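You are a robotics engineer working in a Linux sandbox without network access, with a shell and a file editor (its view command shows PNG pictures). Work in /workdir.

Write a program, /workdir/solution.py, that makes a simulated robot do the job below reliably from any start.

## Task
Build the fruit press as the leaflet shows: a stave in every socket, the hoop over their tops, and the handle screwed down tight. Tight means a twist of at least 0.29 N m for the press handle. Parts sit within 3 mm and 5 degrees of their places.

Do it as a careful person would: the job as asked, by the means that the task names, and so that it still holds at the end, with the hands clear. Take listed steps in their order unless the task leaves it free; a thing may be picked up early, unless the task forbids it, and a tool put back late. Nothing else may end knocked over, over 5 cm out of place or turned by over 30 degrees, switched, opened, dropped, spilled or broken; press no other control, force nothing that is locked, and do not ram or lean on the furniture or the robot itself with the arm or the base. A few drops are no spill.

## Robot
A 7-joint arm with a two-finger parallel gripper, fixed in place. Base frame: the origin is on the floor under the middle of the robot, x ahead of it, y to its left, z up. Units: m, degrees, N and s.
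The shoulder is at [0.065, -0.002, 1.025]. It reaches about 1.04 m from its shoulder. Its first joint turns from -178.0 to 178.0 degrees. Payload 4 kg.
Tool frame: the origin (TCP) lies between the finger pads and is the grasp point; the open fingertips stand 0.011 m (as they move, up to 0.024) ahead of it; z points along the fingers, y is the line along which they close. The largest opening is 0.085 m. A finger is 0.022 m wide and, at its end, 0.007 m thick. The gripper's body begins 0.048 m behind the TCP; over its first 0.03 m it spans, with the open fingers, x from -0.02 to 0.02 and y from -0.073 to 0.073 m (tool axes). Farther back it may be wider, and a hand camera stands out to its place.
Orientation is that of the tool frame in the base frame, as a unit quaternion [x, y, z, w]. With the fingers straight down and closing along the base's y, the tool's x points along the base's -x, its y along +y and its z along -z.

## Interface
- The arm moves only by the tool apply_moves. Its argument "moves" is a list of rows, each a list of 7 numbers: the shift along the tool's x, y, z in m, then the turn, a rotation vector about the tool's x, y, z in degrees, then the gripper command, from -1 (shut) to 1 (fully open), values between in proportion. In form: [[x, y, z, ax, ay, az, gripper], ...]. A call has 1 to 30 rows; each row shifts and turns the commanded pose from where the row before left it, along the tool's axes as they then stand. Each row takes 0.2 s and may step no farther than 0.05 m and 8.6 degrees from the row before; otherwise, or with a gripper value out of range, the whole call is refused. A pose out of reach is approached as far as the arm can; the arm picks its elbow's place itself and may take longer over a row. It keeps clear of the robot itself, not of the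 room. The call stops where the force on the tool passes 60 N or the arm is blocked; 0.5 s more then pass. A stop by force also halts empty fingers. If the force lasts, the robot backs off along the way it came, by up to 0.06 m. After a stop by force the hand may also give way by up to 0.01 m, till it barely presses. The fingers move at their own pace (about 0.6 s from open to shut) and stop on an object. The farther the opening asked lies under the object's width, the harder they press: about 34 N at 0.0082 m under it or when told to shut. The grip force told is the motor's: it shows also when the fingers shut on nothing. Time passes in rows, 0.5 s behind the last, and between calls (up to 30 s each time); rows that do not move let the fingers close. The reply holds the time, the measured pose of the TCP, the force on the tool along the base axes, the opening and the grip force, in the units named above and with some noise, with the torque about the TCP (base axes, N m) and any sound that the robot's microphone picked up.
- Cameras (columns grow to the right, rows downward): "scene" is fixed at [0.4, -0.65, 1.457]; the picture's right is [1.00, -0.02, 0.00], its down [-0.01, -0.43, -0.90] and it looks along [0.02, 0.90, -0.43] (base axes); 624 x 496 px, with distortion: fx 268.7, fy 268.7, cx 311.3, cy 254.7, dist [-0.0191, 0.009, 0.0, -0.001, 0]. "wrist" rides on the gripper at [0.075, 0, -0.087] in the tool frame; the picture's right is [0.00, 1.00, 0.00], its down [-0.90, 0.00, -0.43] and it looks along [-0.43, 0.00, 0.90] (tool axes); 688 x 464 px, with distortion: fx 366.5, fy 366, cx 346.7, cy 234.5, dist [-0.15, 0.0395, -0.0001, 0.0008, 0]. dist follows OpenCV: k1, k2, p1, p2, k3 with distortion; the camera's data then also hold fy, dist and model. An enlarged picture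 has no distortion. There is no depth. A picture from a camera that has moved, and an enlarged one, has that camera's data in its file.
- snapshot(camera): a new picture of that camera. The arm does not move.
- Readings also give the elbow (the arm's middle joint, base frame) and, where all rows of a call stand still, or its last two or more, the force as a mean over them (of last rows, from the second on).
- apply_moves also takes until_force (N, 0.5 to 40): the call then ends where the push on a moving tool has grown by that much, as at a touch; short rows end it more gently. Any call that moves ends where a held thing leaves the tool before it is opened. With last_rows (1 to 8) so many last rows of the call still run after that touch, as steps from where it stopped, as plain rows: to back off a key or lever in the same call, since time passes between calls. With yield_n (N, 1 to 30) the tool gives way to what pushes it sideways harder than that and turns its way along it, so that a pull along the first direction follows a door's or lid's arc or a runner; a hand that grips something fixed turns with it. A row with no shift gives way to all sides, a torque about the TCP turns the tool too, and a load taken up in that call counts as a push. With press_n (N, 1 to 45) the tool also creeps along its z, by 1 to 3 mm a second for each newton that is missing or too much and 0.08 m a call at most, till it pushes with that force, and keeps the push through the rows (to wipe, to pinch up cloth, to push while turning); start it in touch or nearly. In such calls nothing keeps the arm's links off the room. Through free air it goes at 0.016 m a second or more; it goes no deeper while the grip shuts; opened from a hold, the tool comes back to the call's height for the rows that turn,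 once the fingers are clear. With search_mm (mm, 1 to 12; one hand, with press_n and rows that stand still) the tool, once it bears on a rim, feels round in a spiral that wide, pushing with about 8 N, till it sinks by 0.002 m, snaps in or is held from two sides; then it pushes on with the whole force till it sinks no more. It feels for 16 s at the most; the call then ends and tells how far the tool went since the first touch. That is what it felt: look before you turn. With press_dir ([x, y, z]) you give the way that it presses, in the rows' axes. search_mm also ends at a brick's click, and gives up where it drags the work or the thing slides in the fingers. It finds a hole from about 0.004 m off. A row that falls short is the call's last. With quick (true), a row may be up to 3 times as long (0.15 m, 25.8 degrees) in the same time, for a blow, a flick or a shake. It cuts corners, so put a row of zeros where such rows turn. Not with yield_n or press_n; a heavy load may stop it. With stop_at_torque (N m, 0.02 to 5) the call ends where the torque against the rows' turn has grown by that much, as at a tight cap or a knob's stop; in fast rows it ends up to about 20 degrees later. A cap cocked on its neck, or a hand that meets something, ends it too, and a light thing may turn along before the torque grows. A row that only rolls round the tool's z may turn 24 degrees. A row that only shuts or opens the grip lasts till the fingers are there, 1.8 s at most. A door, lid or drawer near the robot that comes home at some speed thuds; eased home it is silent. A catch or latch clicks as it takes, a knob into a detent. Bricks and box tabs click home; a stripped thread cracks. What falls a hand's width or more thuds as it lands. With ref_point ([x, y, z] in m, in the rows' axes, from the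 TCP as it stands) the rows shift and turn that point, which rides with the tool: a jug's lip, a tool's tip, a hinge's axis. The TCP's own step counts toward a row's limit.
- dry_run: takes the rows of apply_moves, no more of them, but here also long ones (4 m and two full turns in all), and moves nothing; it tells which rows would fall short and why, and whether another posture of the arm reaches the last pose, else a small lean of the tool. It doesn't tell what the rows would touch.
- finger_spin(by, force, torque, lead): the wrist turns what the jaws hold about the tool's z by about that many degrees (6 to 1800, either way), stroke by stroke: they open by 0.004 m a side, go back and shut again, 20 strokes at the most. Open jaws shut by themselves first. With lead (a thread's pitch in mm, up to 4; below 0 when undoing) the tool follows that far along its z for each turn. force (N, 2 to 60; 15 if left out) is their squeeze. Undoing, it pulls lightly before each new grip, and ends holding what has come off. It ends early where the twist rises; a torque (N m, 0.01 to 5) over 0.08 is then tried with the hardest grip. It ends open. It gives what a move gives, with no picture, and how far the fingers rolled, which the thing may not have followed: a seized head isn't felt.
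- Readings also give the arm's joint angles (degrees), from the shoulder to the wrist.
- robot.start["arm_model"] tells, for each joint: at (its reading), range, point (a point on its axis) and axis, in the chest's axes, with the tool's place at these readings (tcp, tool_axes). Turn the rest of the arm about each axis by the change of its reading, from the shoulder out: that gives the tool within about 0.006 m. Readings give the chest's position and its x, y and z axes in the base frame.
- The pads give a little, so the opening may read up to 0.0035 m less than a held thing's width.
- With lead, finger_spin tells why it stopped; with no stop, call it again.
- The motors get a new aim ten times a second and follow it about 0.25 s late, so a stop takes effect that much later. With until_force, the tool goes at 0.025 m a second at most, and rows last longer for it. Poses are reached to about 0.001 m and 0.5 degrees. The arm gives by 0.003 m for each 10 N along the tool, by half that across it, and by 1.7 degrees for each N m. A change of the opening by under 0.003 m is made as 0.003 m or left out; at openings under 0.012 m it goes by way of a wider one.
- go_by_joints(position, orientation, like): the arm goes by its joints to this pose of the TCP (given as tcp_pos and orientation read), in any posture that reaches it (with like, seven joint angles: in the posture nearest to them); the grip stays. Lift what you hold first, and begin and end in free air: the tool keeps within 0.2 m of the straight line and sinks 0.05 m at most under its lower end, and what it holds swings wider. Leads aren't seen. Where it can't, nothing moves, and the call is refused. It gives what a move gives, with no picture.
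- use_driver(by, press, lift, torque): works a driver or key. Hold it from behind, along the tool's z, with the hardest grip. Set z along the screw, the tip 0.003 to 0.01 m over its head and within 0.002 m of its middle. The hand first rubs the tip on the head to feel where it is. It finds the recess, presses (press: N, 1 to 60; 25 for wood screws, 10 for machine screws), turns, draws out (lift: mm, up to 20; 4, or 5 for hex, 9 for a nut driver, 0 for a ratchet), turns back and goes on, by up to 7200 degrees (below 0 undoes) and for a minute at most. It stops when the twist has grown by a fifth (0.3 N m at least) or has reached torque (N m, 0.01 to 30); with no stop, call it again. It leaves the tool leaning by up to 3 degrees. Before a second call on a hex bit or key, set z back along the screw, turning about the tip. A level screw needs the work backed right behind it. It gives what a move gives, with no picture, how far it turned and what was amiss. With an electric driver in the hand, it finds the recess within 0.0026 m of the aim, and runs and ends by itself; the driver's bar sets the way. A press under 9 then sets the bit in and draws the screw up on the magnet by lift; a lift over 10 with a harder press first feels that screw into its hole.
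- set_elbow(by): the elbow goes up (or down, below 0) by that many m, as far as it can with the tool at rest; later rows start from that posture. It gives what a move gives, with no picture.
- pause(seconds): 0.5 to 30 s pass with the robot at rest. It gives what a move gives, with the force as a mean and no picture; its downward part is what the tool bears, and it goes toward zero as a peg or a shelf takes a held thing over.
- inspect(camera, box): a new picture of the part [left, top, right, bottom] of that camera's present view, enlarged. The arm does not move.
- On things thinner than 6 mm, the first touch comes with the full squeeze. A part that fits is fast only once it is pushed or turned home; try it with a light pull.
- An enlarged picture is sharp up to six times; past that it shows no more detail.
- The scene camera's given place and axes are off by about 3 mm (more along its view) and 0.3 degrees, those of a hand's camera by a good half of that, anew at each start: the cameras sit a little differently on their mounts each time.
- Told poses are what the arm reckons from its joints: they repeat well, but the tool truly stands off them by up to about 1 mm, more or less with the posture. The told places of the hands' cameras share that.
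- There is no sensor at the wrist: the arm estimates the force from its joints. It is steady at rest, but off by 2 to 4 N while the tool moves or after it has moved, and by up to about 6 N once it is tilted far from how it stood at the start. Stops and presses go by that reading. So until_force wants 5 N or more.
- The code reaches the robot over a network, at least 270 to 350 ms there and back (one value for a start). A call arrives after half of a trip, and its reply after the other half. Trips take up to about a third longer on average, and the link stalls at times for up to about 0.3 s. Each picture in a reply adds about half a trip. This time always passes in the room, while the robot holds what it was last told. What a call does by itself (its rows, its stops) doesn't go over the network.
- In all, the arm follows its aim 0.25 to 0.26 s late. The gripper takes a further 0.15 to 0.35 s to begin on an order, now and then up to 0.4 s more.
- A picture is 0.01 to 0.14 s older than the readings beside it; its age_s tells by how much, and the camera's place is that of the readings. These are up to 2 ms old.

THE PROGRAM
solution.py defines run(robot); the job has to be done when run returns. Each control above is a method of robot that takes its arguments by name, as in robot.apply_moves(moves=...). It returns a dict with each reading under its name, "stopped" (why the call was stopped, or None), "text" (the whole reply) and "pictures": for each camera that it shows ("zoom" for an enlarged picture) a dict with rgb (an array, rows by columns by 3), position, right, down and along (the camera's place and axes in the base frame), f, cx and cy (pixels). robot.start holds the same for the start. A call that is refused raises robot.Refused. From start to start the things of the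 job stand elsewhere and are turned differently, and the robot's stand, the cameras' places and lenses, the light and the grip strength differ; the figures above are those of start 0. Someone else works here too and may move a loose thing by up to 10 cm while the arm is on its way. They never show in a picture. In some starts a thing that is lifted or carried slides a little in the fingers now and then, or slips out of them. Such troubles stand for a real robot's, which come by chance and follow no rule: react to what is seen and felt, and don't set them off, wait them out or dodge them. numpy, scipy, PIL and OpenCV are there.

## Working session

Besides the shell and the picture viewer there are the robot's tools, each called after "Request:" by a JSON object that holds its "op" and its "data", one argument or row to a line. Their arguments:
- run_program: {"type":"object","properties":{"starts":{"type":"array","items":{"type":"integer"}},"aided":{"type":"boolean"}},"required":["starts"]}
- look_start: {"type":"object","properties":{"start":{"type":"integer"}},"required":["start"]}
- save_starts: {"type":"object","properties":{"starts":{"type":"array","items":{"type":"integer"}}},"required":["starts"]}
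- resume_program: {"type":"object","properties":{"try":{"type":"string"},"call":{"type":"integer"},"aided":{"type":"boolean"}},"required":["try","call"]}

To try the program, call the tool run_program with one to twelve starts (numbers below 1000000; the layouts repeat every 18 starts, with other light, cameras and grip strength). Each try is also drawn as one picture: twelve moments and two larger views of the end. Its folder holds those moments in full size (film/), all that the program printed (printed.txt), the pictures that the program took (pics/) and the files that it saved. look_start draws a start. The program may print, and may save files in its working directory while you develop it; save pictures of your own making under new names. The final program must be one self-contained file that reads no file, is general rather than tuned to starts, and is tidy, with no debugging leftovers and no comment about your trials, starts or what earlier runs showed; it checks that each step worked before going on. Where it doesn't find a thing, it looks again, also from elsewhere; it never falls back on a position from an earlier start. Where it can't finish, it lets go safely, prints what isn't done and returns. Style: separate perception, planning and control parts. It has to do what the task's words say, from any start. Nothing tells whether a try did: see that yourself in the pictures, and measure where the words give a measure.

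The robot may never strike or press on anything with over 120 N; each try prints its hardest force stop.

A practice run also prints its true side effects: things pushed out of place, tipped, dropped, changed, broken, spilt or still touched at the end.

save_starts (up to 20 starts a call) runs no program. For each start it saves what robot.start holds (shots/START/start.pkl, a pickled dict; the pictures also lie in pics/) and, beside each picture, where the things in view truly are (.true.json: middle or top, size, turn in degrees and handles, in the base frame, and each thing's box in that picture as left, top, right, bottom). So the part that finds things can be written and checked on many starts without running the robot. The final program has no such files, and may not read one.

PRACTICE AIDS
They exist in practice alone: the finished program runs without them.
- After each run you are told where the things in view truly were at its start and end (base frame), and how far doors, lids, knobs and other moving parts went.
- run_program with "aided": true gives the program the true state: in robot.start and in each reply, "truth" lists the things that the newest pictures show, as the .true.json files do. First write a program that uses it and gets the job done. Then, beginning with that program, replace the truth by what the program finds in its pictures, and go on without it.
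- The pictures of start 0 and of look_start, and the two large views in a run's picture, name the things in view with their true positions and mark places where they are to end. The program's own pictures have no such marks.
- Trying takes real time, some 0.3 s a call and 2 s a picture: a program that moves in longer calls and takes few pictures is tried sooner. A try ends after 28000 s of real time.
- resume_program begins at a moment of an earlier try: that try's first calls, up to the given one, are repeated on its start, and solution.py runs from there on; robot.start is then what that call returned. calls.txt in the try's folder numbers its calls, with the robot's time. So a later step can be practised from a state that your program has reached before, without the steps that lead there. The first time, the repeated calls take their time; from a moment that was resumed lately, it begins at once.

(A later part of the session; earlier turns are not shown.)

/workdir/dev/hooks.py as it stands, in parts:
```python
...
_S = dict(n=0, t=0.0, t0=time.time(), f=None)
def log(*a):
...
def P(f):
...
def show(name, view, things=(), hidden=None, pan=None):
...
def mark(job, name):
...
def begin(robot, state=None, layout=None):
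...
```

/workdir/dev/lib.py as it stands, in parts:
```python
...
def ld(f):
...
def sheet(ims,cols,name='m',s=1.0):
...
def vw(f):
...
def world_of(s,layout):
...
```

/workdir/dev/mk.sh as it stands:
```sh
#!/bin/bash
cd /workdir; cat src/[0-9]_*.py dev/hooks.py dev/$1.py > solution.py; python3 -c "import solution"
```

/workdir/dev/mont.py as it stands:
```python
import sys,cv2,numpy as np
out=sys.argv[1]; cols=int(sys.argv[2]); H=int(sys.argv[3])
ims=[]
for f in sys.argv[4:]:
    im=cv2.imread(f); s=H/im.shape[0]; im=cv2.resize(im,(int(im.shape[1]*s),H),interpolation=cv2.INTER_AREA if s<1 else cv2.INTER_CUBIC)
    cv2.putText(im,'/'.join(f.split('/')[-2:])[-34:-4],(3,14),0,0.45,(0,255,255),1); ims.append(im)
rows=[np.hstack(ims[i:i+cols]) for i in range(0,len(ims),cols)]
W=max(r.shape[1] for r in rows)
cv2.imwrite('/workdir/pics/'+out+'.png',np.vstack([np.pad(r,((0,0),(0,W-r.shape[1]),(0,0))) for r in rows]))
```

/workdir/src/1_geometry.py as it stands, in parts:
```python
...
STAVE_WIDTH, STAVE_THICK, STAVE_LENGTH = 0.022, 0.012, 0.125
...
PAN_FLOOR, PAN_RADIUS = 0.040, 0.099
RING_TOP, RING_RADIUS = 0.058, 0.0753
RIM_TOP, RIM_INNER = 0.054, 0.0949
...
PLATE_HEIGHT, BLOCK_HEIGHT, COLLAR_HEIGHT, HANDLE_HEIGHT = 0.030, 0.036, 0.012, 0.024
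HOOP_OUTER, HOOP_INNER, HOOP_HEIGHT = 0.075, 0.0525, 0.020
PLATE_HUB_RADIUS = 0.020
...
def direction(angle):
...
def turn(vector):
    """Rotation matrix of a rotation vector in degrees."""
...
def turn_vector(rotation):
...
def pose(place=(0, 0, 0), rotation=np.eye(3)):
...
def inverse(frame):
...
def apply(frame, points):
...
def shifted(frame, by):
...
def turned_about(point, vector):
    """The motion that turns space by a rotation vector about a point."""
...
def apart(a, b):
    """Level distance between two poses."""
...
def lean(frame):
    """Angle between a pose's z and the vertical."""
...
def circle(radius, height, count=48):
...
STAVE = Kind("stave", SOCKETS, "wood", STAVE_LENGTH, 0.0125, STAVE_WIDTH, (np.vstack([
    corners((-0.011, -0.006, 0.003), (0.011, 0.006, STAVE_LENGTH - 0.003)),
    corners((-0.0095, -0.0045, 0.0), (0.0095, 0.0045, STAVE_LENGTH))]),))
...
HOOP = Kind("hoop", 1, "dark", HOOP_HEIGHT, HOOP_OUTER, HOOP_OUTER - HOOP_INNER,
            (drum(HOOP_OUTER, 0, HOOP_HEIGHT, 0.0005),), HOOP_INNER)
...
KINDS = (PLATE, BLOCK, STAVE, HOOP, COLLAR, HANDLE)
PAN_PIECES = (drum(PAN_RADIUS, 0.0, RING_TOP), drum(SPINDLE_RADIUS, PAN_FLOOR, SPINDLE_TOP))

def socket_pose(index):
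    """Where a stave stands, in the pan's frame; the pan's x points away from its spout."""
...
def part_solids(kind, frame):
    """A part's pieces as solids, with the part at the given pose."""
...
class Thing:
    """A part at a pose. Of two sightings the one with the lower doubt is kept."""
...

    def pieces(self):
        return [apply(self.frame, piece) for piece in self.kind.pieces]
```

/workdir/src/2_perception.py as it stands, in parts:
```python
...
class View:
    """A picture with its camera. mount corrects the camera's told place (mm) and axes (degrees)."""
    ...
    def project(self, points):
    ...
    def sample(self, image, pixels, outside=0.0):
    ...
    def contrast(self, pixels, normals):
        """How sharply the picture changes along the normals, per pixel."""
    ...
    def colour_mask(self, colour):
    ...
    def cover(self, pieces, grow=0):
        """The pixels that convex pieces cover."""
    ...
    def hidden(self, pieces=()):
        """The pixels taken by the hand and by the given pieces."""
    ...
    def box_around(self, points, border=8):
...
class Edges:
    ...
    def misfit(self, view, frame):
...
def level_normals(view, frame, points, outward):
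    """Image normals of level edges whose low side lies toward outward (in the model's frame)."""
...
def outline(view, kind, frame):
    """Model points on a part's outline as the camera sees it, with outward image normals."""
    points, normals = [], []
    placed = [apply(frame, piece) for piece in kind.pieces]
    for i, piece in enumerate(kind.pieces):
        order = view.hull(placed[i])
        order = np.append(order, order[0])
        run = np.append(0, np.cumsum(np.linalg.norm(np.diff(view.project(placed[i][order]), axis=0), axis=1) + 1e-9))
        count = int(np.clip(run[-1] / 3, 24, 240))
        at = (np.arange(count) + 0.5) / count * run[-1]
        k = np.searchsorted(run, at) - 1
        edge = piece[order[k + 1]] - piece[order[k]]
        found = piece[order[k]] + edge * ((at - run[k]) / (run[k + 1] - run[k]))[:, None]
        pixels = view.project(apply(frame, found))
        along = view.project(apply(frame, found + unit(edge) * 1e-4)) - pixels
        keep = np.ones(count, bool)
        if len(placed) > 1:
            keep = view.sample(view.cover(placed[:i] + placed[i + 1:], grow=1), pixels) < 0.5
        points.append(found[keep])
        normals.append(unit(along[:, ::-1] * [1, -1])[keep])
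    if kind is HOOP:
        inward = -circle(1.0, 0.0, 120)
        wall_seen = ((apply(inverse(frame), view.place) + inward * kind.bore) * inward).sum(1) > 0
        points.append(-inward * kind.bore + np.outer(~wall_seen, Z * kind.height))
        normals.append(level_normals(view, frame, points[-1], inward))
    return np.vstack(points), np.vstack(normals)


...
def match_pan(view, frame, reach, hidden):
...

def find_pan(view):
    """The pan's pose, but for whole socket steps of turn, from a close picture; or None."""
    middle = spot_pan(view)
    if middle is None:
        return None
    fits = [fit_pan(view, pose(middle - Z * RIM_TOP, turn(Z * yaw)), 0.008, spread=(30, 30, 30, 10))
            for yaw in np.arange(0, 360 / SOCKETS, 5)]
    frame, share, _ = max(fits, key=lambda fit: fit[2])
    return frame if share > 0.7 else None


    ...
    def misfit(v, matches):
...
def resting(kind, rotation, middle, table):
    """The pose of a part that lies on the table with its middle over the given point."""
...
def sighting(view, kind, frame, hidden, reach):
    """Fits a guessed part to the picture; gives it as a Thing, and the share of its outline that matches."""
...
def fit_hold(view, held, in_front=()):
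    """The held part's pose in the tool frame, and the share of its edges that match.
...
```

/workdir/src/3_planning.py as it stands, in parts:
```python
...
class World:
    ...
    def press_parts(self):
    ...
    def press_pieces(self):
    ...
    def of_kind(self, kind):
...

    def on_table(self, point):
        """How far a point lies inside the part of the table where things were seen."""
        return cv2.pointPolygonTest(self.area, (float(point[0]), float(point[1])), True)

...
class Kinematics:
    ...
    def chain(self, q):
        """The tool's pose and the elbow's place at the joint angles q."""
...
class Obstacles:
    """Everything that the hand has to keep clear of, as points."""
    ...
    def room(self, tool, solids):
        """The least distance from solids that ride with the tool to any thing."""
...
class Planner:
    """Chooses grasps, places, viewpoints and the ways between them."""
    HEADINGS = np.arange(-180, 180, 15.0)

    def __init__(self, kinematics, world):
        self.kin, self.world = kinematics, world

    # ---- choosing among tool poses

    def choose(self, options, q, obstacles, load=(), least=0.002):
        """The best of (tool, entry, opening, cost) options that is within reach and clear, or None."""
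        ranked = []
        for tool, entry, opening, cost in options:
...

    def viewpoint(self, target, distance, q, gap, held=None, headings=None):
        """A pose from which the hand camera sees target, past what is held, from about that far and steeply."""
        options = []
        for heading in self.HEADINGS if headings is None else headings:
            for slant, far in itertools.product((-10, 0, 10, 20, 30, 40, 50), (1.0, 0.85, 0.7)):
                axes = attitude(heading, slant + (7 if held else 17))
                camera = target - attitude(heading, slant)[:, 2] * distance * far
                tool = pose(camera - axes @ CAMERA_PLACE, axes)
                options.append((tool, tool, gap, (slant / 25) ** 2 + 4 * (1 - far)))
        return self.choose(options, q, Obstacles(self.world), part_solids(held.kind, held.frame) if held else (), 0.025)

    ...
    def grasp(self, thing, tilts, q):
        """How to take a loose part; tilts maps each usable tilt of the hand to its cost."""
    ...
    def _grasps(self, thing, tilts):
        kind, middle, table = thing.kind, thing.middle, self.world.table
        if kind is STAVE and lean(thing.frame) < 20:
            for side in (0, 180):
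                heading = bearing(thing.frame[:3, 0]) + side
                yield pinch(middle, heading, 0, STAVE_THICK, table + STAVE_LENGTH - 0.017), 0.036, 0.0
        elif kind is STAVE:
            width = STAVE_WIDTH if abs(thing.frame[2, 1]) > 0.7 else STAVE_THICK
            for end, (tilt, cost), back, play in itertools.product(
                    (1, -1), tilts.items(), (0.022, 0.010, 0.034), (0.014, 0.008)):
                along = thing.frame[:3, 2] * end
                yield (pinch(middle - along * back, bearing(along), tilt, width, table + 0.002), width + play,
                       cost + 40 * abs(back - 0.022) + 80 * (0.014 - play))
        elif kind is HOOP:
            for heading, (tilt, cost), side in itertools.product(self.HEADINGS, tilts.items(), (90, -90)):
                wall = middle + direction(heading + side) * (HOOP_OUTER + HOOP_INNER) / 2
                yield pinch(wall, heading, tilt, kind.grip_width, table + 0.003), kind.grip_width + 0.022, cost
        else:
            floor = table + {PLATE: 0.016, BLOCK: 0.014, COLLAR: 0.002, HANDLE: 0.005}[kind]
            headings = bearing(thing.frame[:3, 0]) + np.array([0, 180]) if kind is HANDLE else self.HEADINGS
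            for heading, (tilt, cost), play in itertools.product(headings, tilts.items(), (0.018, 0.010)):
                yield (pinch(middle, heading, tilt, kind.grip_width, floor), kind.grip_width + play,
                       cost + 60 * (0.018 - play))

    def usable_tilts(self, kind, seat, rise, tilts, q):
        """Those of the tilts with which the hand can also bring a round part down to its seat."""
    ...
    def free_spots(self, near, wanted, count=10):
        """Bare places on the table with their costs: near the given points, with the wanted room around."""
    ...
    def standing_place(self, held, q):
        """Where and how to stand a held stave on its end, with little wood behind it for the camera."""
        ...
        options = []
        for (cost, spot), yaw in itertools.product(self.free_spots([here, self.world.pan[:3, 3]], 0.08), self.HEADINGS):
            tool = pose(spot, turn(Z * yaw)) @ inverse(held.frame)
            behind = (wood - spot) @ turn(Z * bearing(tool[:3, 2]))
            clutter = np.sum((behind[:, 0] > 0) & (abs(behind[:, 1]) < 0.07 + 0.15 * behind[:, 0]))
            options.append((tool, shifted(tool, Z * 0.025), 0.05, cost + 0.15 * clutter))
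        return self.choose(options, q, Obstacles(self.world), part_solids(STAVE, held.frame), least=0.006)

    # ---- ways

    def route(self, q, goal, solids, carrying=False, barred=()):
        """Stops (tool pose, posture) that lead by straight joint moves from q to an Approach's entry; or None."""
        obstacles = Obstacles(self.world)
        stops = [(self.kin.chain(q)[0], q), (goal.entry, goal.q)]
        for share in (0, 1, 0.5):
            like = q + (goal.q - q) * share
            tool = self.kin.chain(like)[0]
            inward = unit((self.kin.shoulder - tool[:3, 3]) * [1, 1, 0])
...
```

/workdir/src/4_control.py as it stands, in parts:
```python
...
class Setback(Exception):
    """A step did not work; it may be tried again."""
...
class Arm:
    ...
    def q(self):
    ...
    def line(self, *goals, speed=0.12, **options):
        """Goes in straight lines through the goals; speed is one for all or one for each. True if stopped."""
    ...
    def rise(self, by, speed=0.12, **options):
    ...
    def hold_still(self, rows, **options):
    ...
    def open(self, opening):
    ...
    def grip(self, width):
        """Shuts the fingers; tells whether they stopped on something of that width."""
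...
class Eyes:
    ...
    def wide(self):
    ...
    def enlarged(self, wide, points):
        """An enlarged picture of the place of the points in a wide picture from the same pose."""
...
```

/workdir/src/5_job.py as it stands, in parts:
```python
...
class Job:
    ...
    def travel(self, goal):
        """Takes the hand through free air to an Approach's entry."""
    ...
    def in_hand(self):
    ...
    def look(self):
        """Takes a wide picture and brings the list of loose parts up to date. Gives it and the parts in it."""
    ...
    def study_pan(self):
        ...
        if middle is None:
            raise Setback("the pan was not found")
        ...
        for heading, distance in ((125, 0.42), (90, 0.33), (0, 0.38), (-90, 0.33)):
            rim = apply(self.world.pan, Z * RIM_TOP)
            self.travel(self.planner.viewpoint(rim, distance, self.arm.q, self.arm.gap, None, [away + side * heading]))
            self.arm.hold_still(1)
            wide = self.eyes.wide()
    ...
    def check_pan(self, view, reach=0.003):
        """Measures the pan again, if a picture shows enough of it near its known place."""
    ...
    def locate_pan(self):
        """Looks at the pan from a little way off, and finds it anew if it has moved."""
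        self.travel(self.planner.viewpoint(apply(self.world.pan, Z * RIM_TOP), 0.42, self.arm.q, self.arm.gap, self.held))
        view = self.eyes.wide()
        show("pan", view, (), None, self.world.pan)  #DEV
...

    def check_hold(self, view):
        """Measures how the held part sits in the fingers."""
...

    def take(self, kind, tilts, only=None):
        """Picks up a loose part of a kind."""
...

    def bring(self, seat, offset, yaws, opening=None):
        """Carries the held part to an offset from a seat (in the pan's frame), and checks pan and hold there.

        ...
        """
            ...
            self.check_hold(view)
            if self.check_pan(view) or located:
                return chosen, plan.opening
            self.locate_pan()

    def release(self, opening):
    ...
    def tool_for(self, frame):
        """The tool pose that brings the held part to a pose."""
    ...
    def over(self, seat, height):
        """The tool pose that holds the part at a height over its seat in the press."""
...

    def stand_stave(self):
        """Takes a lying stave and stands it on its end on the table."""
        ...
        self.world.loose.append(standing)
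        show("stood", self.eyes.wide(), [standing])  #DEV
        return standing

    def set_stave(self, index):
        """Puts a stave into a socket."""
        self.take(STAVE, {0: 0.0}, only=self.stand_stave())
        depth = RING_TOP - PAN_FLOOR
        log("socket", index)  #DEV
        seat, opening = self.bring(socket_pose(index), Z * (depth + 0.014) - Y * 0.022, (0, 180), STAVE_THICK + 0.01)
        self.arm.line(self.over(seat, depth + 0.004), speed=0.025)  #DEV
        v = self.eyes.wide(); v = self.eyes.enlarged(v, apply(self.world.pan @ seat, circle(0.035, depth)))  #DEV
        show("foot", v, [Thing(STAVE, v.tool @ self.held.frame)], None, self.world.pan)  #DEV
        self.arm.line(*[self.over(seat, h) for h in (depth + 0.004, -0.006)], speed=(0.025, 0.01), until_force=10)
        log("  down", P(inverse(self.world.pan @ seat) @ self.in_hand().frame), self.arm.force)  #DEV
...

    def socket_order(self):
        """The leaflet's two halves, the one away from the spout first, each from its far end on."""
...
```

```bash
cd /workdir && python3 - <<'EOF'
p='src/3_planning.py'; s=open(p).read()
s=s.replace("(0.022, 0.010, 0.034), (0.014, 0.008))","(0.022, 0.010, 0.034, 0.048), (0.014, 0.008))")
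s=s.replace('''    # ---- ways
''','''    def handier_place(self, held, rotation, tilts, q):
        """Where to put a held part down, lying as it did, so that it can be taken with one of the tilts."""
        here, obstacles = self.kin.chain(q)[0][:3, 3], Obstacles(self.world)
        load = part_solids(held.kind, held.frame)
        options = []
        for (cost, spot), yaw in itertools.product(self.free_spots([here], 0.13), self.HEADINGS):
            tool = resting(held.kind, turn(Z * yaw) @ rotation, spot, self.world.table) @ inverse(held.frame)
            if obstacles.room(tool, load) > 0.015:
                options.append((tool, shifted(tool, Z * 0.03), held.kind.grip_width + 0.014, cost))
        for _ in range(30):
            plan = self.choose(options, q, obstacles, load, least=0.004)
            if plan is None or self.grasp(Thing(held.kind, plan.tool @ held.frame), tilts, plan.q):
                return plan
            options = [option for option in options if option[0] is not plan.tool]
        return None

    # ---- ways
''')
open(p,'w').write(s)
p='src/5_job.py'; s=open(p).read()
s=s.replace('''    def socket_order(self):''','''    def lay_hoop(self):
        """Lays the hoop over the staves' tops."""
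        seat = pose(Z * (PAN_FLOOR + STAVE_LENGTH))
        if self.held is None:
            tilts = {tilt: tilt / 40 for tilt in (0, 15, 30, 40, 50)}
            self.take(HOOP, self.planner.usable_tilts(HOOP, self.world.pan @ seat, 0.06, tilts, self.arm.q))
            show("lifted", self.eyes.wide(), [self.in_hand()])  #DEV
        seat, opening = self.bring(seat, Z * 0.06, Planner.HEADINGS, HOOP.grip_width + 0.008)
        return seat, opening

    def socket_order(self):''')
s=s.replace('''        self.arm.line(self.over(seat, depth + 0.004), speed=0.025)  #DEV
        v = self.eyes.wide(); v = self.eyes.enlarged(v, apply(self.world.pan @ seat, circle(0.035, depth)))  #DEV
        show("foot", v, [Thing(STAVE, v.tool @ self.held.frame)], None, self.world.pan)  #DEV
''','')
s=s.replace('''        show("stood", self.eyes.wide(), [standing])  #DEV
''','')
open(p,'w').write(s)
EOF
cat >> dev/hooks.py <<'EOF'
def side(job, name, pts):
    v = View(job.robot.start['pictures']['scene'])
    show(name, View(job.robot.inspect(camera='scene', box=v.box_around(pts))['pictures']['zoom']))
EOF
cat > dev/t.py <<'EOF'
exec(open('/workdir/dev/lib.py').read())
s=ld('runs/010_start4/state_stave10.pkl'); w,pl=world_of(s,4)
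p=pl.grasp(w.of_kind(STAVE)[0],{35: 0.0, 30: 0.1, 40: 0.1, 25: 0.4, 45: 0.3, 52: 0.8},s['q']); print(p and (p.q,p.cost))
w.built.append(Thing(STAVE,socket_pose(3)))
for z in (0.165,0.155,0.15):
    u=pl.usable_tilts(HOOP,w.pan@pose(Z*z),0.06,{t:t/40 for t in (0,15,30,40,50)},s['q']); print(u)
    p=pl.grasp(w.of_kind(HOOP)[0],u,s['q']); print(p and (p.q,p.cost,180-lean(p.tool)))
EOF
python3 dev/t.py
```

```text
None
{0: 0.0, 15: 0.375, 30: 0.75, 40: 1.0, 50: 1.25}
(array([-21.92,  68.05,   0.  ,  39.64,  15.96,  45.46, -31.59]), 1.416840843934386, 30.0)
{15: 0.375, 30: 0.75, 40: 1.0, 50: 1.25}
(array([-21.92,  68.05,   0.  ,  39.64,  15.96,  45.46, -31.59]), 1.416840843934386, 30.0)
{30: 0.75, 40: 1.0, 50: 1.25}
(array([-21.92,  68.05,   0.  ,  39.64,  15.96,  45.46, -31.59]), 1.416840843934386, 30.0)
```

```bash
cd /workdir && python3 - <<'EOF'
p='src/5_job.py'; s=open(p).read()
i=s.index("    def take(self, kind"); j=s.index("    def bring(self")
s=s[:i]+'''    def easiest(self, things, tilts):
        """The grasp and the thing that cost least, those near the press first; or None."""
        plans = [(self.planner.grasp(thing, tilts, self.arm.q), thing) for thing in things]
        return min([pair for pair in plans if pair[0]], default=None,
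                   key=lambda pair: pair[0].cost + 6 * apart(pair[1].frame, self.world.pan))

    def take(self, kind, tilts):
        """Picks up a loose part of a kind with one of the tilts, moving it to a handier place first if need be."""
        things = self.world.of_kind(kind)
        choice = self.easiest(things, tilts)
        if choice is None:
            choice = self.easiest(things, Planner.ANY_TILT)
            if choice is None:
                raise Setback(f"no {kind.name} can be taken")
            self.pick_up(*choice)
            self.put_down(self.planner.handier_place(self.held, choice[1].frame[:3, :3], tilts, self.arm.q))
            choice = self.easiest(self.world.loose[-1:], tilts)
        self.pick_up(*choice)

    def pick_up(self, plan, thing):
        """Goes to a part, looks whether it is still there, and lifts it."""
        kind = thing.kind
        log("take", kind.name, (thing.middle * 1000).round(), "tilt", round(180 - lean(plan.tool)), "q", plan.q.round(), "cost", round(plan.cost, 1))  #DEV
        if abs(self.arm.opening - plan.opening) > 0.002:
            self.arm.open(plan.opening)
        self.travel(plan)
        view, _ = self.look()
        seen, share = sighting(view, kind, thing.frame, view.hidden(self.world.press_pieces()), 0.006)
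        log("  seen", (seen.middle - thing.middle) * 1000, turn_vector(seen.frame[:3, :3] @ thing.frame[:3, :3].T)[2].round(1), round(share, 2))  #DEV
        show("seen", view, [seen], view.hidden())  #DEV
        self.world.forget(thing)
        if share < 0.55:
            raise Setback(f"the {kind.name} is not where it was")
        tool = seen.frame @ inverse(thing.frame) @ plan.tool
        above = shifted(tool, plan.entry[:3, 3] - plan.tool[:3, 3])
        stopped = self.arm.line(shifted(above, -Z * 0.02), tool, speed=0.025, until_force=10)
        width = STAVE_THICK if kind is STAVE and abs(tool[:3, 1] @ seen.frame[:3, 1]) > 0.7 else kind.grip_width
        if stopped or not self.arm.grip(width):
            self.arm.open(plan.opening)
            self.arm.line(above)
            raise Setback(f"the fingers missed the {kind.name}")
        frame = inverse(self.arm.aim) @ seen.frame
        if kind is not HOOP:
            frame = shifted(frame, -Y * apply(frame, kind.middle)[1])
        self.held = Thing(kind, frame)
        self.arm.rise(0.04)

    def put_down(self, plan):
        """Sets the held part on the table as planned, and draws the hand back."""
        self.travel(plan)
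        thing = Thing(self.held.kind, plan.tool @ self.held.frame)
        log("put", P(thing.frame), "q", plan.q.round(), "cost", round(plan.cost, 1))  #DEV
        self.check_hold(self.eyes.wide())
        self.arm.line(*[self.tool_for(shifted(thing.frame, Z * h)) for h in (0.006, -0.001)],
                      speed=(0.025, 0.008), until_force=6)
        log("  down", P(inverse(thing.frame) @ self.in_hand().frame), self.arm.force)  #DEV
        if (self.in_hand().frame - thing.frame)[2, 3] > 0.005:
            raise Setback(f"the {thing.kind.name} met something before the table")
        self.release(plan.opening)
        self.world.loose.append(thing)
        self.arm.line(shifted(self.arm.aim @ pose(-Z * 0.04), Z * 0.04))

'''+s[j:]
i=s.index("    def stand_stave(self"); j=s.index("        depth = RING_TOP - PAN_FLOOR")
s=s[:i]+'''    def set_stave(self, index):
        """Stands a stave on its end, takes it again by its top and puts it into a socket."""
        self.take(STAVE, {35: 0.0, 30: 0.1, 40: 0.1, 25: 0.4, 45: 0.3, 52: 0.8})
        if self.held.frame[0, 2] > 0:
            self.held = Thing(STAVE, self.held.frame @ turned_about(STAVE.middle, X * 180))
        self.put_down(self.planner.standing_place(self.held, self.arm.q))
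        self.pick_up(*self.easiest(self.world.loose[-1:], {}))
'''+s[j:]
open(p,'w').write(s)
p='src/3_planning.py'; s=open(p).read()
s=s.replace('''    HEADINGS = np.arange(-180, 180, 15.0)
''','''    HEADINGS = np.arange(-180, 180, 15.0)
    ANY_TILT = {tilt: abs(tilt) / 40 for tilt in (0, 15, -15, 30, -30, 45, 60, 70)}
''')
s=s.replace('''    def on_table(self, point):''','''    def forget(self, thing):
        self.loose = [t for t in self.loose if t.kind is not thing.kind or np.linalg.norm(t.middle - thing.middle) > 0.01]

    def on_table(self, point):''')
open(p,'w').write(s)
EOF
cat > dev/x2.py <<'EOF'
def run(robot):
    job=begin(robot,'/workdir/runs/010_start4/state_stave10.pkl',4)
    try:
        job.set_stave(3); mark(job,'stave11')
        seat,op=job.lay_hoop(); mark(job,'hover')
        pts=apply(job.world.pan,np.vstack([circle(0.1,0.13),circle(0.1,0.22)]))
        job.arm.line(job.over(seat,0.008),speed=0.025,until_force=8)
        side(job,'side',pts); show('w',job.eyes.wide(),[job.in_hand()])
        job.arm.line(job.over(seat,-0.02),speed=0.006,until_force=8)
        job.arm.hold_still(3)
        log('down',P(inverse(job.world.pan@seat)@job.in_hand().frame),job.arm.force,job.arm.reading['moment'])
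        side(job,'side',pts); show('w',job.eyes.wide(),[job.in_hand()])
    except Setback as e: log('SETBACK',e)
    print('real',time.time()-_S['t0'])
EOF
dev/mk.sh x2; wc -l runs/010_start4/calls.txt
```

```text
424 runs/010_start4/calls.txt
```

Request:
{"op": "resume_program", "data": {
  "try": "010_start4",
  "call": 424,
  "aided": true
}}

```text
start 4: the program ran to its end; ended at 989 s after 54 calls; force stops 0; side effects: fp hoop is still touched; picture: runs/011_start4/film.png
truly, at the start (base frame, m): fruit press pan middle [0.614, 0.024, 0.843], turned -90.0 degrees; pressing plate middle [0.637, -0.193, 0.755], turned -103.0 degrees; pressing block middle [0.464, -0.169, 0.758], turned -100.0 degrees; pressing block middle [0.539, -0.347, 0.758], turned 173.0 degrees; pressing block middle [0.625, -0.352, 0.758], turned 137.0 degrees; thrust collar middle [0.456, -0.252, 0.746], turned -62.0 degrees; oak stave middle [0.486, 0.178, 0.746], turned -90.0 degrees; oak stave middle [0.455, 0.232, 0.746], turned -95.0 degrees; oak stave middle [0.473, 0.282, 0.746], turned -93.0 degrees; oak stave middle [0.458, 0.339, 0.746], turned -94.0 degrees; oak stave middle [0.449, 0.398, 0.746], turned -91.0 degrees; oak stave middle [0.535, 0.508, 0.746], turned -71.0 degrees; oak stave middle [0.671, 0.163, 0.746], turned -98.0 degrees; oak stave middle [0.662, 0.239, 0.746], turned -95.0 degrees; oak stave middle [0.628, 0.294, 0.746], turned -94.0 degrees; oak stave middle [0.617, 0.347, 0.746], turned -93.0 degrees
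truly, at the end (base frame, m): fruit press pan middle [0.614, 0.024, 0.843], turned -90.0 degrees; pressing plate middle [0.626, 0.025, 0.795], turned -74.0 degrees; pressing block middle [0.626, 0.025, 0.828], turned -37.0 degrees; pressing block middle [0.625, 0.025, 0.9], turned -160.0 degrees; pressing block middle [0.626, 0.024, 0.864], turned 153.0 degrees; thrust collar middle [0.456, -0.252, 0.746], turned -62.0 degrees; oak stave middle [0.643, 0.086, 0.842], turned 165.0 degrees; oak stave middle [0.671, -0.021, 0.842], turned -135.0 degrees; oak stave middle [0.688, 0.007, 0.842], turned -105.0 degrees; oak stave middle [0.688, 0.041, 0.842], turned 105.0 degrees; oak stave middle [0.609, -0.037, 0.842], turned -15.0 degrees; oak stave middle [0.581, 0.07, 0.842], turned 45.0 degrees; oak stave middle [0.61, 0.086, 0.842], turned 15.0 degrees; oak stave middle [0.642, -0.038, 0.842], turned 15.0 degrees; oak stave middle [0.672, 0.07, 0.842], turned 135.0 degrees; oak stave middle [0.564, 0.041, 0.842], turned 75.0 degrees
real 498.16317439079285
```

```bash
cd /workdir/runs/011_start4 && cut -c1-170 log.txt; python3 ../../dev/mont.py m 3 306 *lifted.jpg $(ls *hold.jpg | tail -1) *_w.jpg *side.jpg
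```

```text
[0 0s] take stave [671. 163. 746.] tilt 0 q [ 13.  63.   0.  44.  -0.  73. 158.] cost 4.1
[5 878s]   seen [-1.73  0.71  0.  ] -0.1 1.0
[9 886s] put [682.5 233.4 745.6] yaw -113.2 lean 90.0 q [ 21.  61.   0.  53.  -0.  66. 135.] cost 0.5
[10 886s]   hold [ 0.04 -0.41 -0.89] [ 0.02 -0.15 -0.46] 0.98
[11 890s]   down [ 0.4  0.4 -0.3] yaw 0.1 lean 0.2 [-0.9 -0.6  3.3]
[13 893s] take stave [625. 258. 746.] tilt 35 q [  42.   47.    0.   94.   58.   38. -113.] cost 1.2
[15 906s]   seen [2.02 0.28 0.  ] -0.3 0.93
[20 922s] put [595.  228.1 739.6] yaw 60.0 lean 0.0 q [ 51.  48.   0. 102.  78.  56.  37.] cost 1.1
[21 922s]   hold [-0.71 -0.36  0.62] [-0.11  0.18  0.21] 0.98
[22 926s]   down [-0.2  0.7  0.3] yaw -0.3 lean 0.2 [-0.7 -2.1  3.2]
[24 928s] take stave [595. 228. 802.] tilt 0 q [23. 42.  0. 66. -0. 71. 37.] cost 0.6
[28 936s]   seen [-1.56  2.13  0.  ] 0.7 1.0
[31 942s] socket 3
[33 946s] bring stave q [11. 38.  0. 72. -0. 71.  4.] cost 1.3
[34 946s]   hold [ 0.08 -0.14  0.66] [-0.09  0.07 -0.02] 0.97
[34 946s]   pan [ 0.15  0.15 -0.  ] -0.08 0.68 50
[35 952s]    ! apply_moves stopped in row 20: touch
[35 952s]   down [ 0.5 -0.2 -0.2] yaw 0.3 lean 0.1 [-1.1 -0.7  0.9]
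[38 954s] MARK stave11
[38 954s] take hoop [ 859. -327.  750.] tilt 30 q [-22.  68.   0.  40.  16.  45. -32.] cost 1.3
[43 964s]   seen [ 1.99 -1.34  0.  ] 0.0 0.67
[51 985s] bring hoop q [-14.  44.   0.  57. -31.  79.  95.] cost 0.8
[52 985s]   hold [ 0.84  0.49 -0.04] [-0.16 -0.14 -0.01] 0.72
[52 985s]   pan [0. 0. 0.] 0.0 0.0 0
[54 989s]   pan [0. 0. 0.] 0.0 0.0 0
[54 989s] SETBACK the pan is not where it was[ WARN:0@0.014] global loadsave.cpp:275 findDecoder imread_('*_w.jpg'): can't open/read file: check file path/integrity
Traceback (most recent call last):
  File "/workdir/runs/011_start4/../../dev/mont.py", line 5, in <module>
    im=cv2.imread(f); s=H/im.shape[0]; im=cv2.resize(im,(int(im.shape[1]*s),H),interpolation=cv2.INTER_AREA if s<1 else cv2.INTER_CUBIC)
                          ^^^^^^^^
AttributeError: 'NoneType' object has no attribute 'shape'
```

View /workdir/pics/m.png

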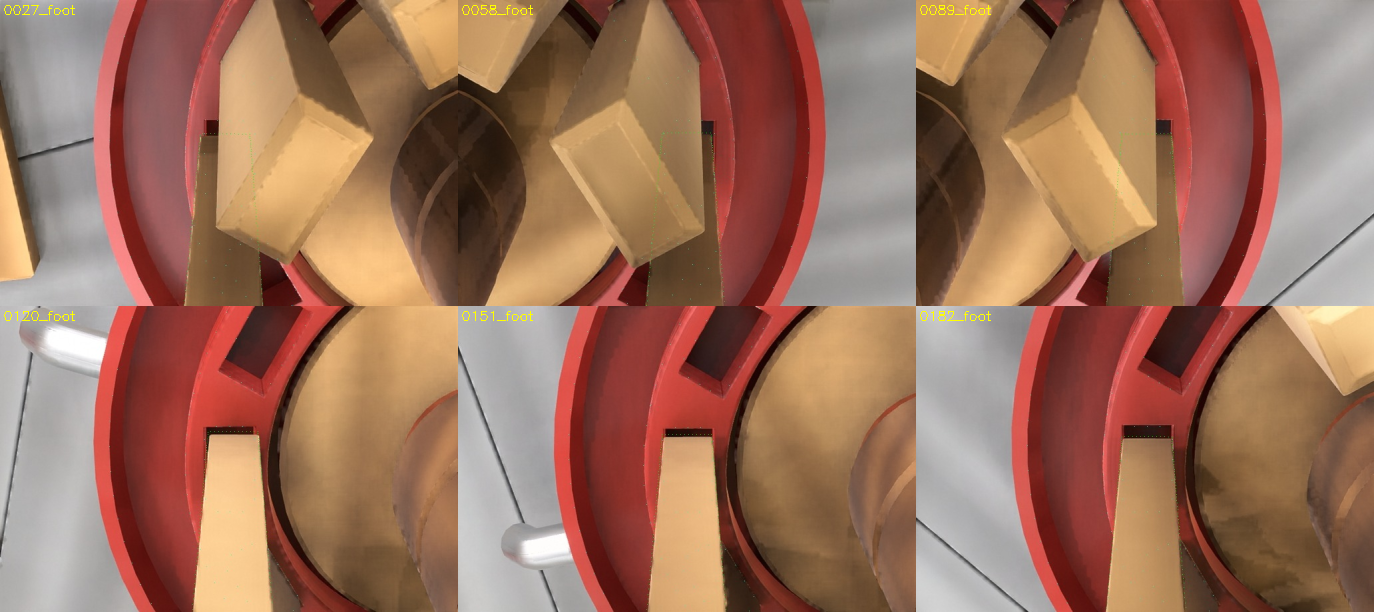

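```bash
cd /workdir/runs/011_start4 && python3 ../../dev/mont.py m 2 464 0043_seen.jpg *lifted.jpg 0052_hold.jpg 0054_pan.jpg
```

```text
(no output)
```

View /workdir/pics/m.png

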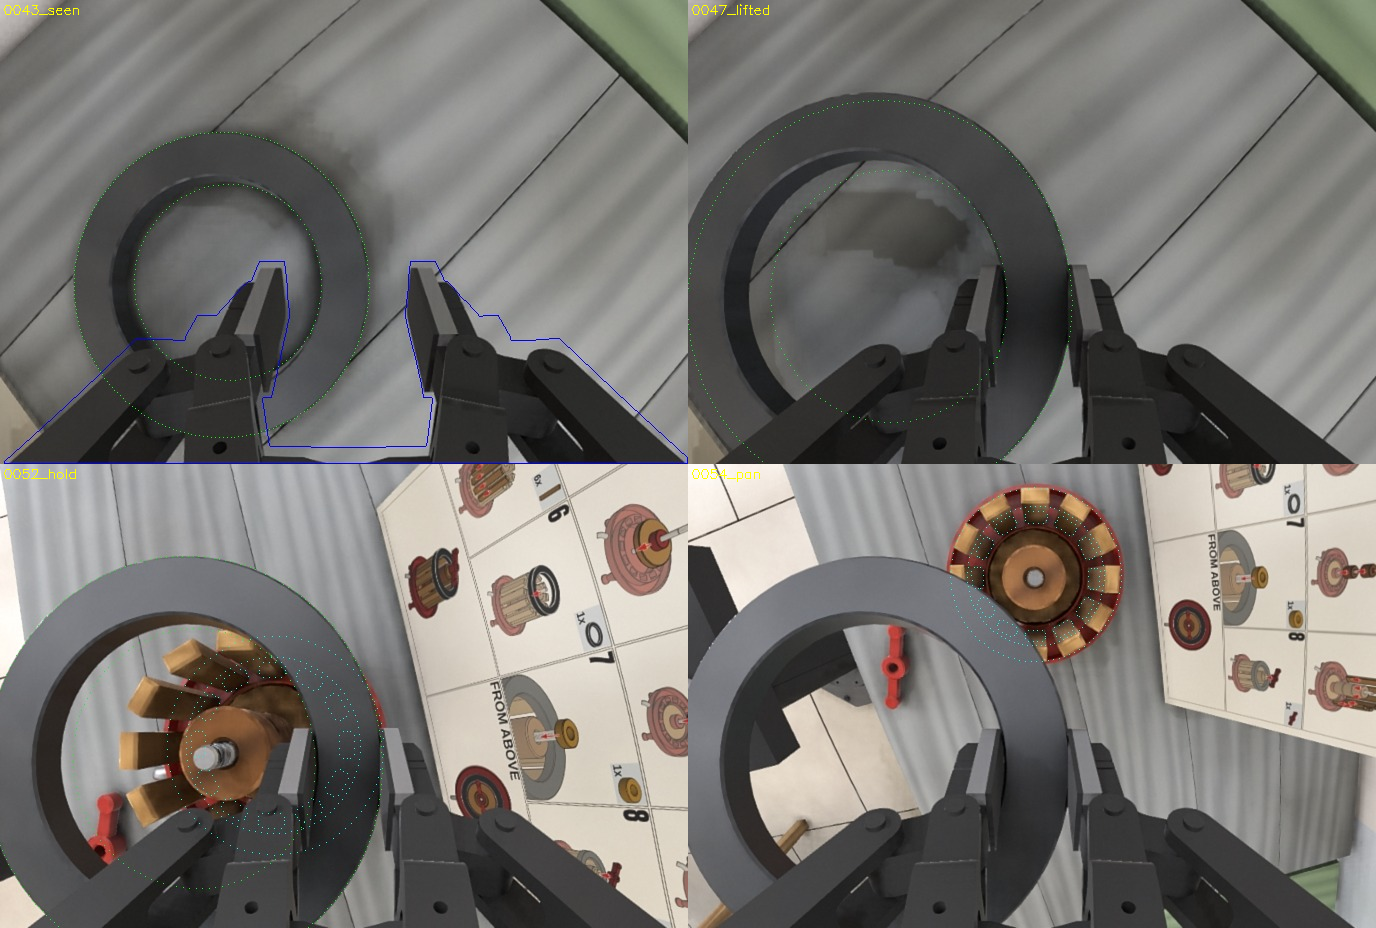

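```bash
cd /workdir && cat > dev/t.py <<'EOF'
exec(open('/workdir/dev/lib.py').read())
from scipy.optimize import least_squares
for n in ('0047','0052','0054'):
    v,s=vw(f'runs/011_start4/{n}.pkl'); f,sh=fit_hold(v,Thing(HOOP,s['held'][0][1])); F=v.tool@f
    rays=circle(1,0,120); eye=apply(inverse(F),v.place); far=((eye-rays*0.0525)*-rays).sum(1)>0.05
    print(n,eye)
    for r in (0.0515,0.052,0.0525,0.053,0.054,0.055):
        sc=[]
        zs=np.arange(0,0.023,0.0005)
        for z in zs:
            P_=(rays*r+Z*z)[far]; px=v.project(apply(F,P_)); ok=v.sample(v.hidden(),px,1)<0.5
            sc.append(v.contrast(px,level_normals(v,F,P_,rays[far]))[ok].mean())
        sc=np.array(sc); print(r,[(round(zs[i]*1000,1),round(float(sc[i])*1000)) for i in range(1,len(zs)-1) if sc[i]>sc[i-1] and sc[i]>sc[i+1] and sc[i]>0.012])
EOF
python3 dev/t.py; ls pics runs/00[2-5]*/pics | head -80
```

```text
0047 [-0.04 -0.05  0.14]
0.0515 [(np.float64(8.0), 58), (np.float64(20.5), 42)]
0.052 [(np.float64(7.5), 61), (np.float64(20.0), 44)]
0.0525 [(np.float64(7.0), 62), (np.float64(19.5), 45)]
0.053 [(np.float64(6.0), 62), (np.float64(19.0), 43), (np.float64(21.0), 12)]
0.054 [(np.float64(5.0), 60), (np.float64(17.5), 39), (np.float64(20.0), 13)]
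0.055 [(np.float64(3.5), 55), (np.float64(16.5), 35)]
0052 [-0.04 -0.05  0.14]
0.0515 [(np.float64(8.5), 100), (np.float64(20.5), 41)]
0.052 [(np.float64(7.5), 101), (np.float64(20.0), 43), (np.float64(22.0), 30)]
0.0525 [(np.float64(7.0), 105), (np.float64(19.5), 43), (np.float64(21.5), 32)]
0.053 [(np.float64(6.5), 104), (np.float64(19.0), 42), (np.float64(21.0), 32)]
0.054 [(np.float64(5.0), 97), (np.float64(18.0), 40), (np.float64(20.0), 30)]
0.055 [(np.float64(4.0), 86), (np.float64(16.5), 40), (np.float64(18.5), 26)]
0054 [-0.04 -0.05  0.14]
0.0515 [(np.float64(8.0), 48), (np.float64(20.5), 26)]
0.052 [(np.float64(7.5), 49), (np.float64(20.0), 27), (np.float64(22.0), 37)]
0.0525 [(np.float64(7.0), 49), (np.float64(19.5), 28), (np.float64(21.5), 39)]
0.053 [(np.float64(6.5), 47), (np.float64(19.0), 28), (np.float64(21.0), 40)]
0.054 [(np.float64(5.0), 46), (np.float64(18.0), 29), (np.float64(20.0), 38)]
0.055 [(np.float64(4.0), 42), (np.float64(17.0), 31), (np.float64(18.5), 35)]
pics:
leaf.png
m.png
ov_scene0.png
ov_scene1.png
ov_wrist0.png
ov_wrist1.png

runs/002_start1/pics:
000_scene.json
000_scene.png
000_wrist.json
000_wrist.png

runs/003_start4/pics:
000_scene.json
000_scene.png
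000_wrist.json
000_wrist.png
002_wrist.json
002_wrist.png
004_wrist.json
004_wrist.png
005_zoom.json
005_zoom.png
006_zoom.json
006_zoom.png
008_zoom.json
008_zoom.png
009_zoom.json
009_zoom.png
011_wrist.json
011_wrist.png
013_zoom.json
013_zoom.png
015_wrist.json
015_wrist.png
016_zoom.json
016_zoom.png
017_zoom.json
017_zoom.png
022_wrist.json
022_wrist.png

runs/004_start4/pics:
000_scene.json
000_scene.png
000_wrist.json
000_wrist.png
002_wrist.json
002_wrist.png
004_wrist.json
004_wrist.png
005_zoom.json
005_zoom.png
007_zoom.json
007_zoom.png
011_wrist.json
011_wrist.png
012_zoom.json
012_zoom.png
014_wrist.json
014_wrist.png
015_zoom.json
015_zoom.png
019_wrist.json
019_wrist.png
021_zoom.json
021_zoom.png
023_wrist.json
023_wrist.png
024_zoom.json
024_zoom.png
027_wrist.json
027_wrist.png
028_zoom.json
028_zoom.png
030_wrist.json
030_wrist.png
031_zoom.json
```

```bash
cd /workdir && python3 - <<'EOF'
p='src/1_geometry.py'; s=open(p).read()
s=s.replace("HOOP_OUTER, HOOP_INNER, HOOP_HEIGHT = 0.075, 0.0525, 0.020","HOOP_OUTER, HOOP_INNER, HOOP_HEIGHT, HOOP_LIP = 0.075, 0.052, 0.020, 0.0075")
open(p,'w').write(s)
p='src/2_perception.py'; s=open(p).read()
s=s.replace("np.outer(~wall_seen, Z * kind.height))","np.outer(np.where(wall_seen, HOOP_LIP, kind.height), Z))")
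s=s.replace('''def find_pan(view):''','''def wood_in_place(view, parts, in_front):
    """Whether a picture shows wood where the wooden ones of the parts should be."""
    drawn = view.cover([piece for t in parts if t.kind.colour == "wood" for piece in t.pieces()])
    seen = (cv2.erode(drawn, np.ones((3, 3), np.uint8)) > 0) & (view.hidden(in_front) == 0)
    log("  wood", seen.sum(), seen.sum() and view.colour_mask("wood")[seen].mean().round(2))  #DEV
    return seen.sum() > 1500 and view.colour_mask("wood")[seen].mean() > 0.8


def find_pan(view):''')
open(p,'w').write(s)
p='src/1_geometry.py'; s=open(p).read()
s=s.replace('''    def pieces(self):
        return [apply(self.frame, piece) for piece in self.kind.pieces]
''','''    def pieces(self):
        """Convex pieces that together fill the part."""
        return [apply(self.frame, piece) for piece in (HOOP_SECTORS if self.kind is HOOP else self.kind.pieces)]
''')
s=s.replace('''PAN_PIECES = (''','''HOOP_SECTORS = tuple(np.array([direction(a + b) * r + Z * z for b in (0, 15) for r, z in (
    (HOOP_INNER, HOOP_LIP), (HOOP_INNER, HOOP_HEIGHT), (HOOP_OUTER, 0), (HOOP_OUTER, HOOP_HEIGHT))])
    for a in range(0, 360, 15))
PAN_PIECES = (''')
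open(p,'w').write(s)
p='src/3_planning.py'; s=open(p).read()
s=s.replace('''held=None, headings=None):
        """A pose from which the hand camera sees target, past what is held, from about that far and steeply."""''','''held=None, headings=None, wanted_slant=0):
        """A pose from which the hand camera sees target, past what is held, at about that distance and slant."""''')
s=s.replace("(slant / 25) ** 2 + 4 * (1 - far)","((slant - wanted_slant) / 25) ** 2 + 4 * (1 - far)")
s=s.replace("for slant, far in itertools.product((-10, 0, 10, 20, 30, 40, 50), (1.0, 0.85, 0.7)):","for slant, far in itertools.product(range(wanted_slant - 10, 60, 10), (1.0, 0.85, 0.7)):")
open(p,'w').write(s)
p='src/5_job.py'; s=open(p).read()
s=s.replace('''        self.travel(self.planner.viewpoint(apply(self.world.pan, Z * RIM_TOP), 0.42, self.arm.q, self.arm.gap, self.held))
''','''        rim = apply(self.world.pan, Z * RIM_TOP)
        self.travel(self.planner.viewpoint(rim, 0.38, self.arm.q, self.arm.gap, self.held, wanted_slant=30))
''')
s=s.replace('''            if self.check_pan(view) or located:
''','''            in_front = self.in_hand().pieces() + [apply(self.world.pan, PAN_PIECES[1])] + [
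                piece for t in self.world.press_parts() if t.kind is HOOP for piece in t.pieces()]
            if self.check_pan(view) or located or wood_in_place(view, self.world.press_parts(), in_front):
''')
open(p,'w').write(s)
EOF
cat > dev/x2.py <<'EOF'
def run(robot):
    job=begin(robot,'/workdir/runs/011_start4/state_stave11.pkl',4)
    try:
        job.locate_pan()
        seat,op=job.lay_hoop(); mark(job,'hover')
        pts=apply(job.world.pan,np.vstack([circle(0.1,0.13),circle(0.1,0.22)]))
        job.arm.line(job.over(seat,0.008),speed=0.025,until_force=8)
        side(job,'side',pts); show('w',job.eyes.wide(),[job.in_hand()])
        job.arm.line(job.over(seat,-0.02),speed=0.006,until_force=8)
        job.arm.hold_still(3)
        log('down',P(inverse(job.world.pan@seat)@job.in_hand().frame),job.arm.force,job.arm.reading['moment'])
        side(job,'side',pts); show('w',job.eyes.wide(),[job.in_hand()])
    except Setback as e: log('SETBACK',e)
    print('real',time.time()-_S['t0'])
EOF
dev/mk.sh x2
```

```text
(no output)
```

Request:
{"op": "resume_program", "data": {
  "try": "011_start4",
  "call": 462,
  "aided": true
}}

```text
start 4: the program ran to its end; ended at 963 s after 2 calls; force stops 0; side effects: none; picture: runs/012_start4/film.png
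truly, at the start (base frame, m): fruit press pan middle [0.614, 0.024, 0.843], turned -90.0 degrees; pressing plate middle [0.637, -0.193, 0.755], turned -103.0 degrees; pressing block middle [0.464, -0.169, 0.758], turned -100.0 degrees; pressing block middle [0.539, -0.347, 0.758], turned 173.0 degrees; pressing block middle [0.625, -0.352, 0.758], turned 137.0 degrees; thrust collar middle [0.456, -0.252, 0.746], turned -62.0 degrees; oak stave middle [0.486, 0.178, 0.746], turned -90.0 degrees; oak stave middle [0.455, 0.232, 0.746], turned -95.0 degrees; oak stave middle [0.473, 0.282, 0.746], turned -93.0 degrees; oak stave middle [0.458, 0.339, 0.746], turned -94.0 degrees; oak stave middle [0.449, 0.398, 0.746], turned -91.0 degrees; oak stave middle [0.535, 0.508, 0.746], turned -71.0 degrees; oak stave middle [0.671, 0.163, 0.746], turned -98.0 degrees; oak stave middle [0.662, 0.239, 0.746], turned -95.0 degrees; oak stave middle [0.628, 0.294, 0.746], turned -94.0 degrees; oak stave middle [0.617, 0.347, 0.746], turned -93.0 degrees
truly, at the end (base frame, m): fruit press pan middle [0.614, 0.024, 0.843], turned -90.0 degrees; pressing plate middle [0.626, 0.025, 0.795], turned -74.0 degrees; pressing block middle [0.626, 0.025, 0.828], turned -37.0 degrees; pressing block middle [0.625, 0.025, 0.9], turned -160.0 degrees; pressing block middle [0.626, 0.024, 0.864], turned 153.0 degrees; thrust collar middle [0.456, -0.252, 0.746], turned -62.0 degrees; oak stave middle [0.643, 0.086, 0.842], turned 165.0 degrees; oak stave middle [0.671, -0.021, 0.842], turned -135.0 degrees; oak stave middle [0.688, 0.007, 0.842], turned -105.0 degrees; oak stave middle [0.688, 0.041, 0.842], turned 105.0 degrees; oak stave middle [0.609, -0.037, 0.842], turned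 -15.0 degrees; oak stave middle [0.581, 0.07, 0.842], turned 45.0 degrees; oak stave middle [0.61, 0.086, 0.842], turned 15.0 degrees; oak stave middle [0.642, -0.038, 0.842], turned 15.0 degrees; oak stave middle [0.672, 0.07, 0.842], turned 135.0 degrees; oak stave middle [0.564, 0.041, 0.842], turned 75.0 degrees
real 88.96185088157654
```

```bash
cd /workdir && cat runs/012_start4/log.txt; cat > dev/t.py <<'EOF'
exec(open('/workdir/dev/lib.py').read())
v,s=vw('runs/012_start4/0002.pkl'); w,pl=world_of(s,4)
h=v.hidden(w.press_pieces()[1:]); e=match_pan(v,w.pan,3,h); print(len(e.points),e.sought,(abs(e.misfit(v,w.pan))<1.3).sum())
b=v.box_around(np.vstack(w.press_pieces())); im=cv2.resize(v.picture['rgb'][b[1]:b[3],b[0]:b[2],::-1],None,fx=3,fy=3,interpolation=cv2.INTER_CUBIC)
for u,m in zip(e.pixels,e.misfit(v,w.pan)): cv2.circle(im,tuple(int(x) for x in (u-b[:2]+0.5)*3),2,(0,255,0) if abs(m)<1.3 else (255,0,0),-1)
sheet([im],1)
EOF
python3 dev/t.py
```

```text
[2 962s]   pan [ 0.45 -1.24 -0.  ] 0.0 0.91 49
[2 962s] SETBACK the pan is not where it was
53 56 46
```

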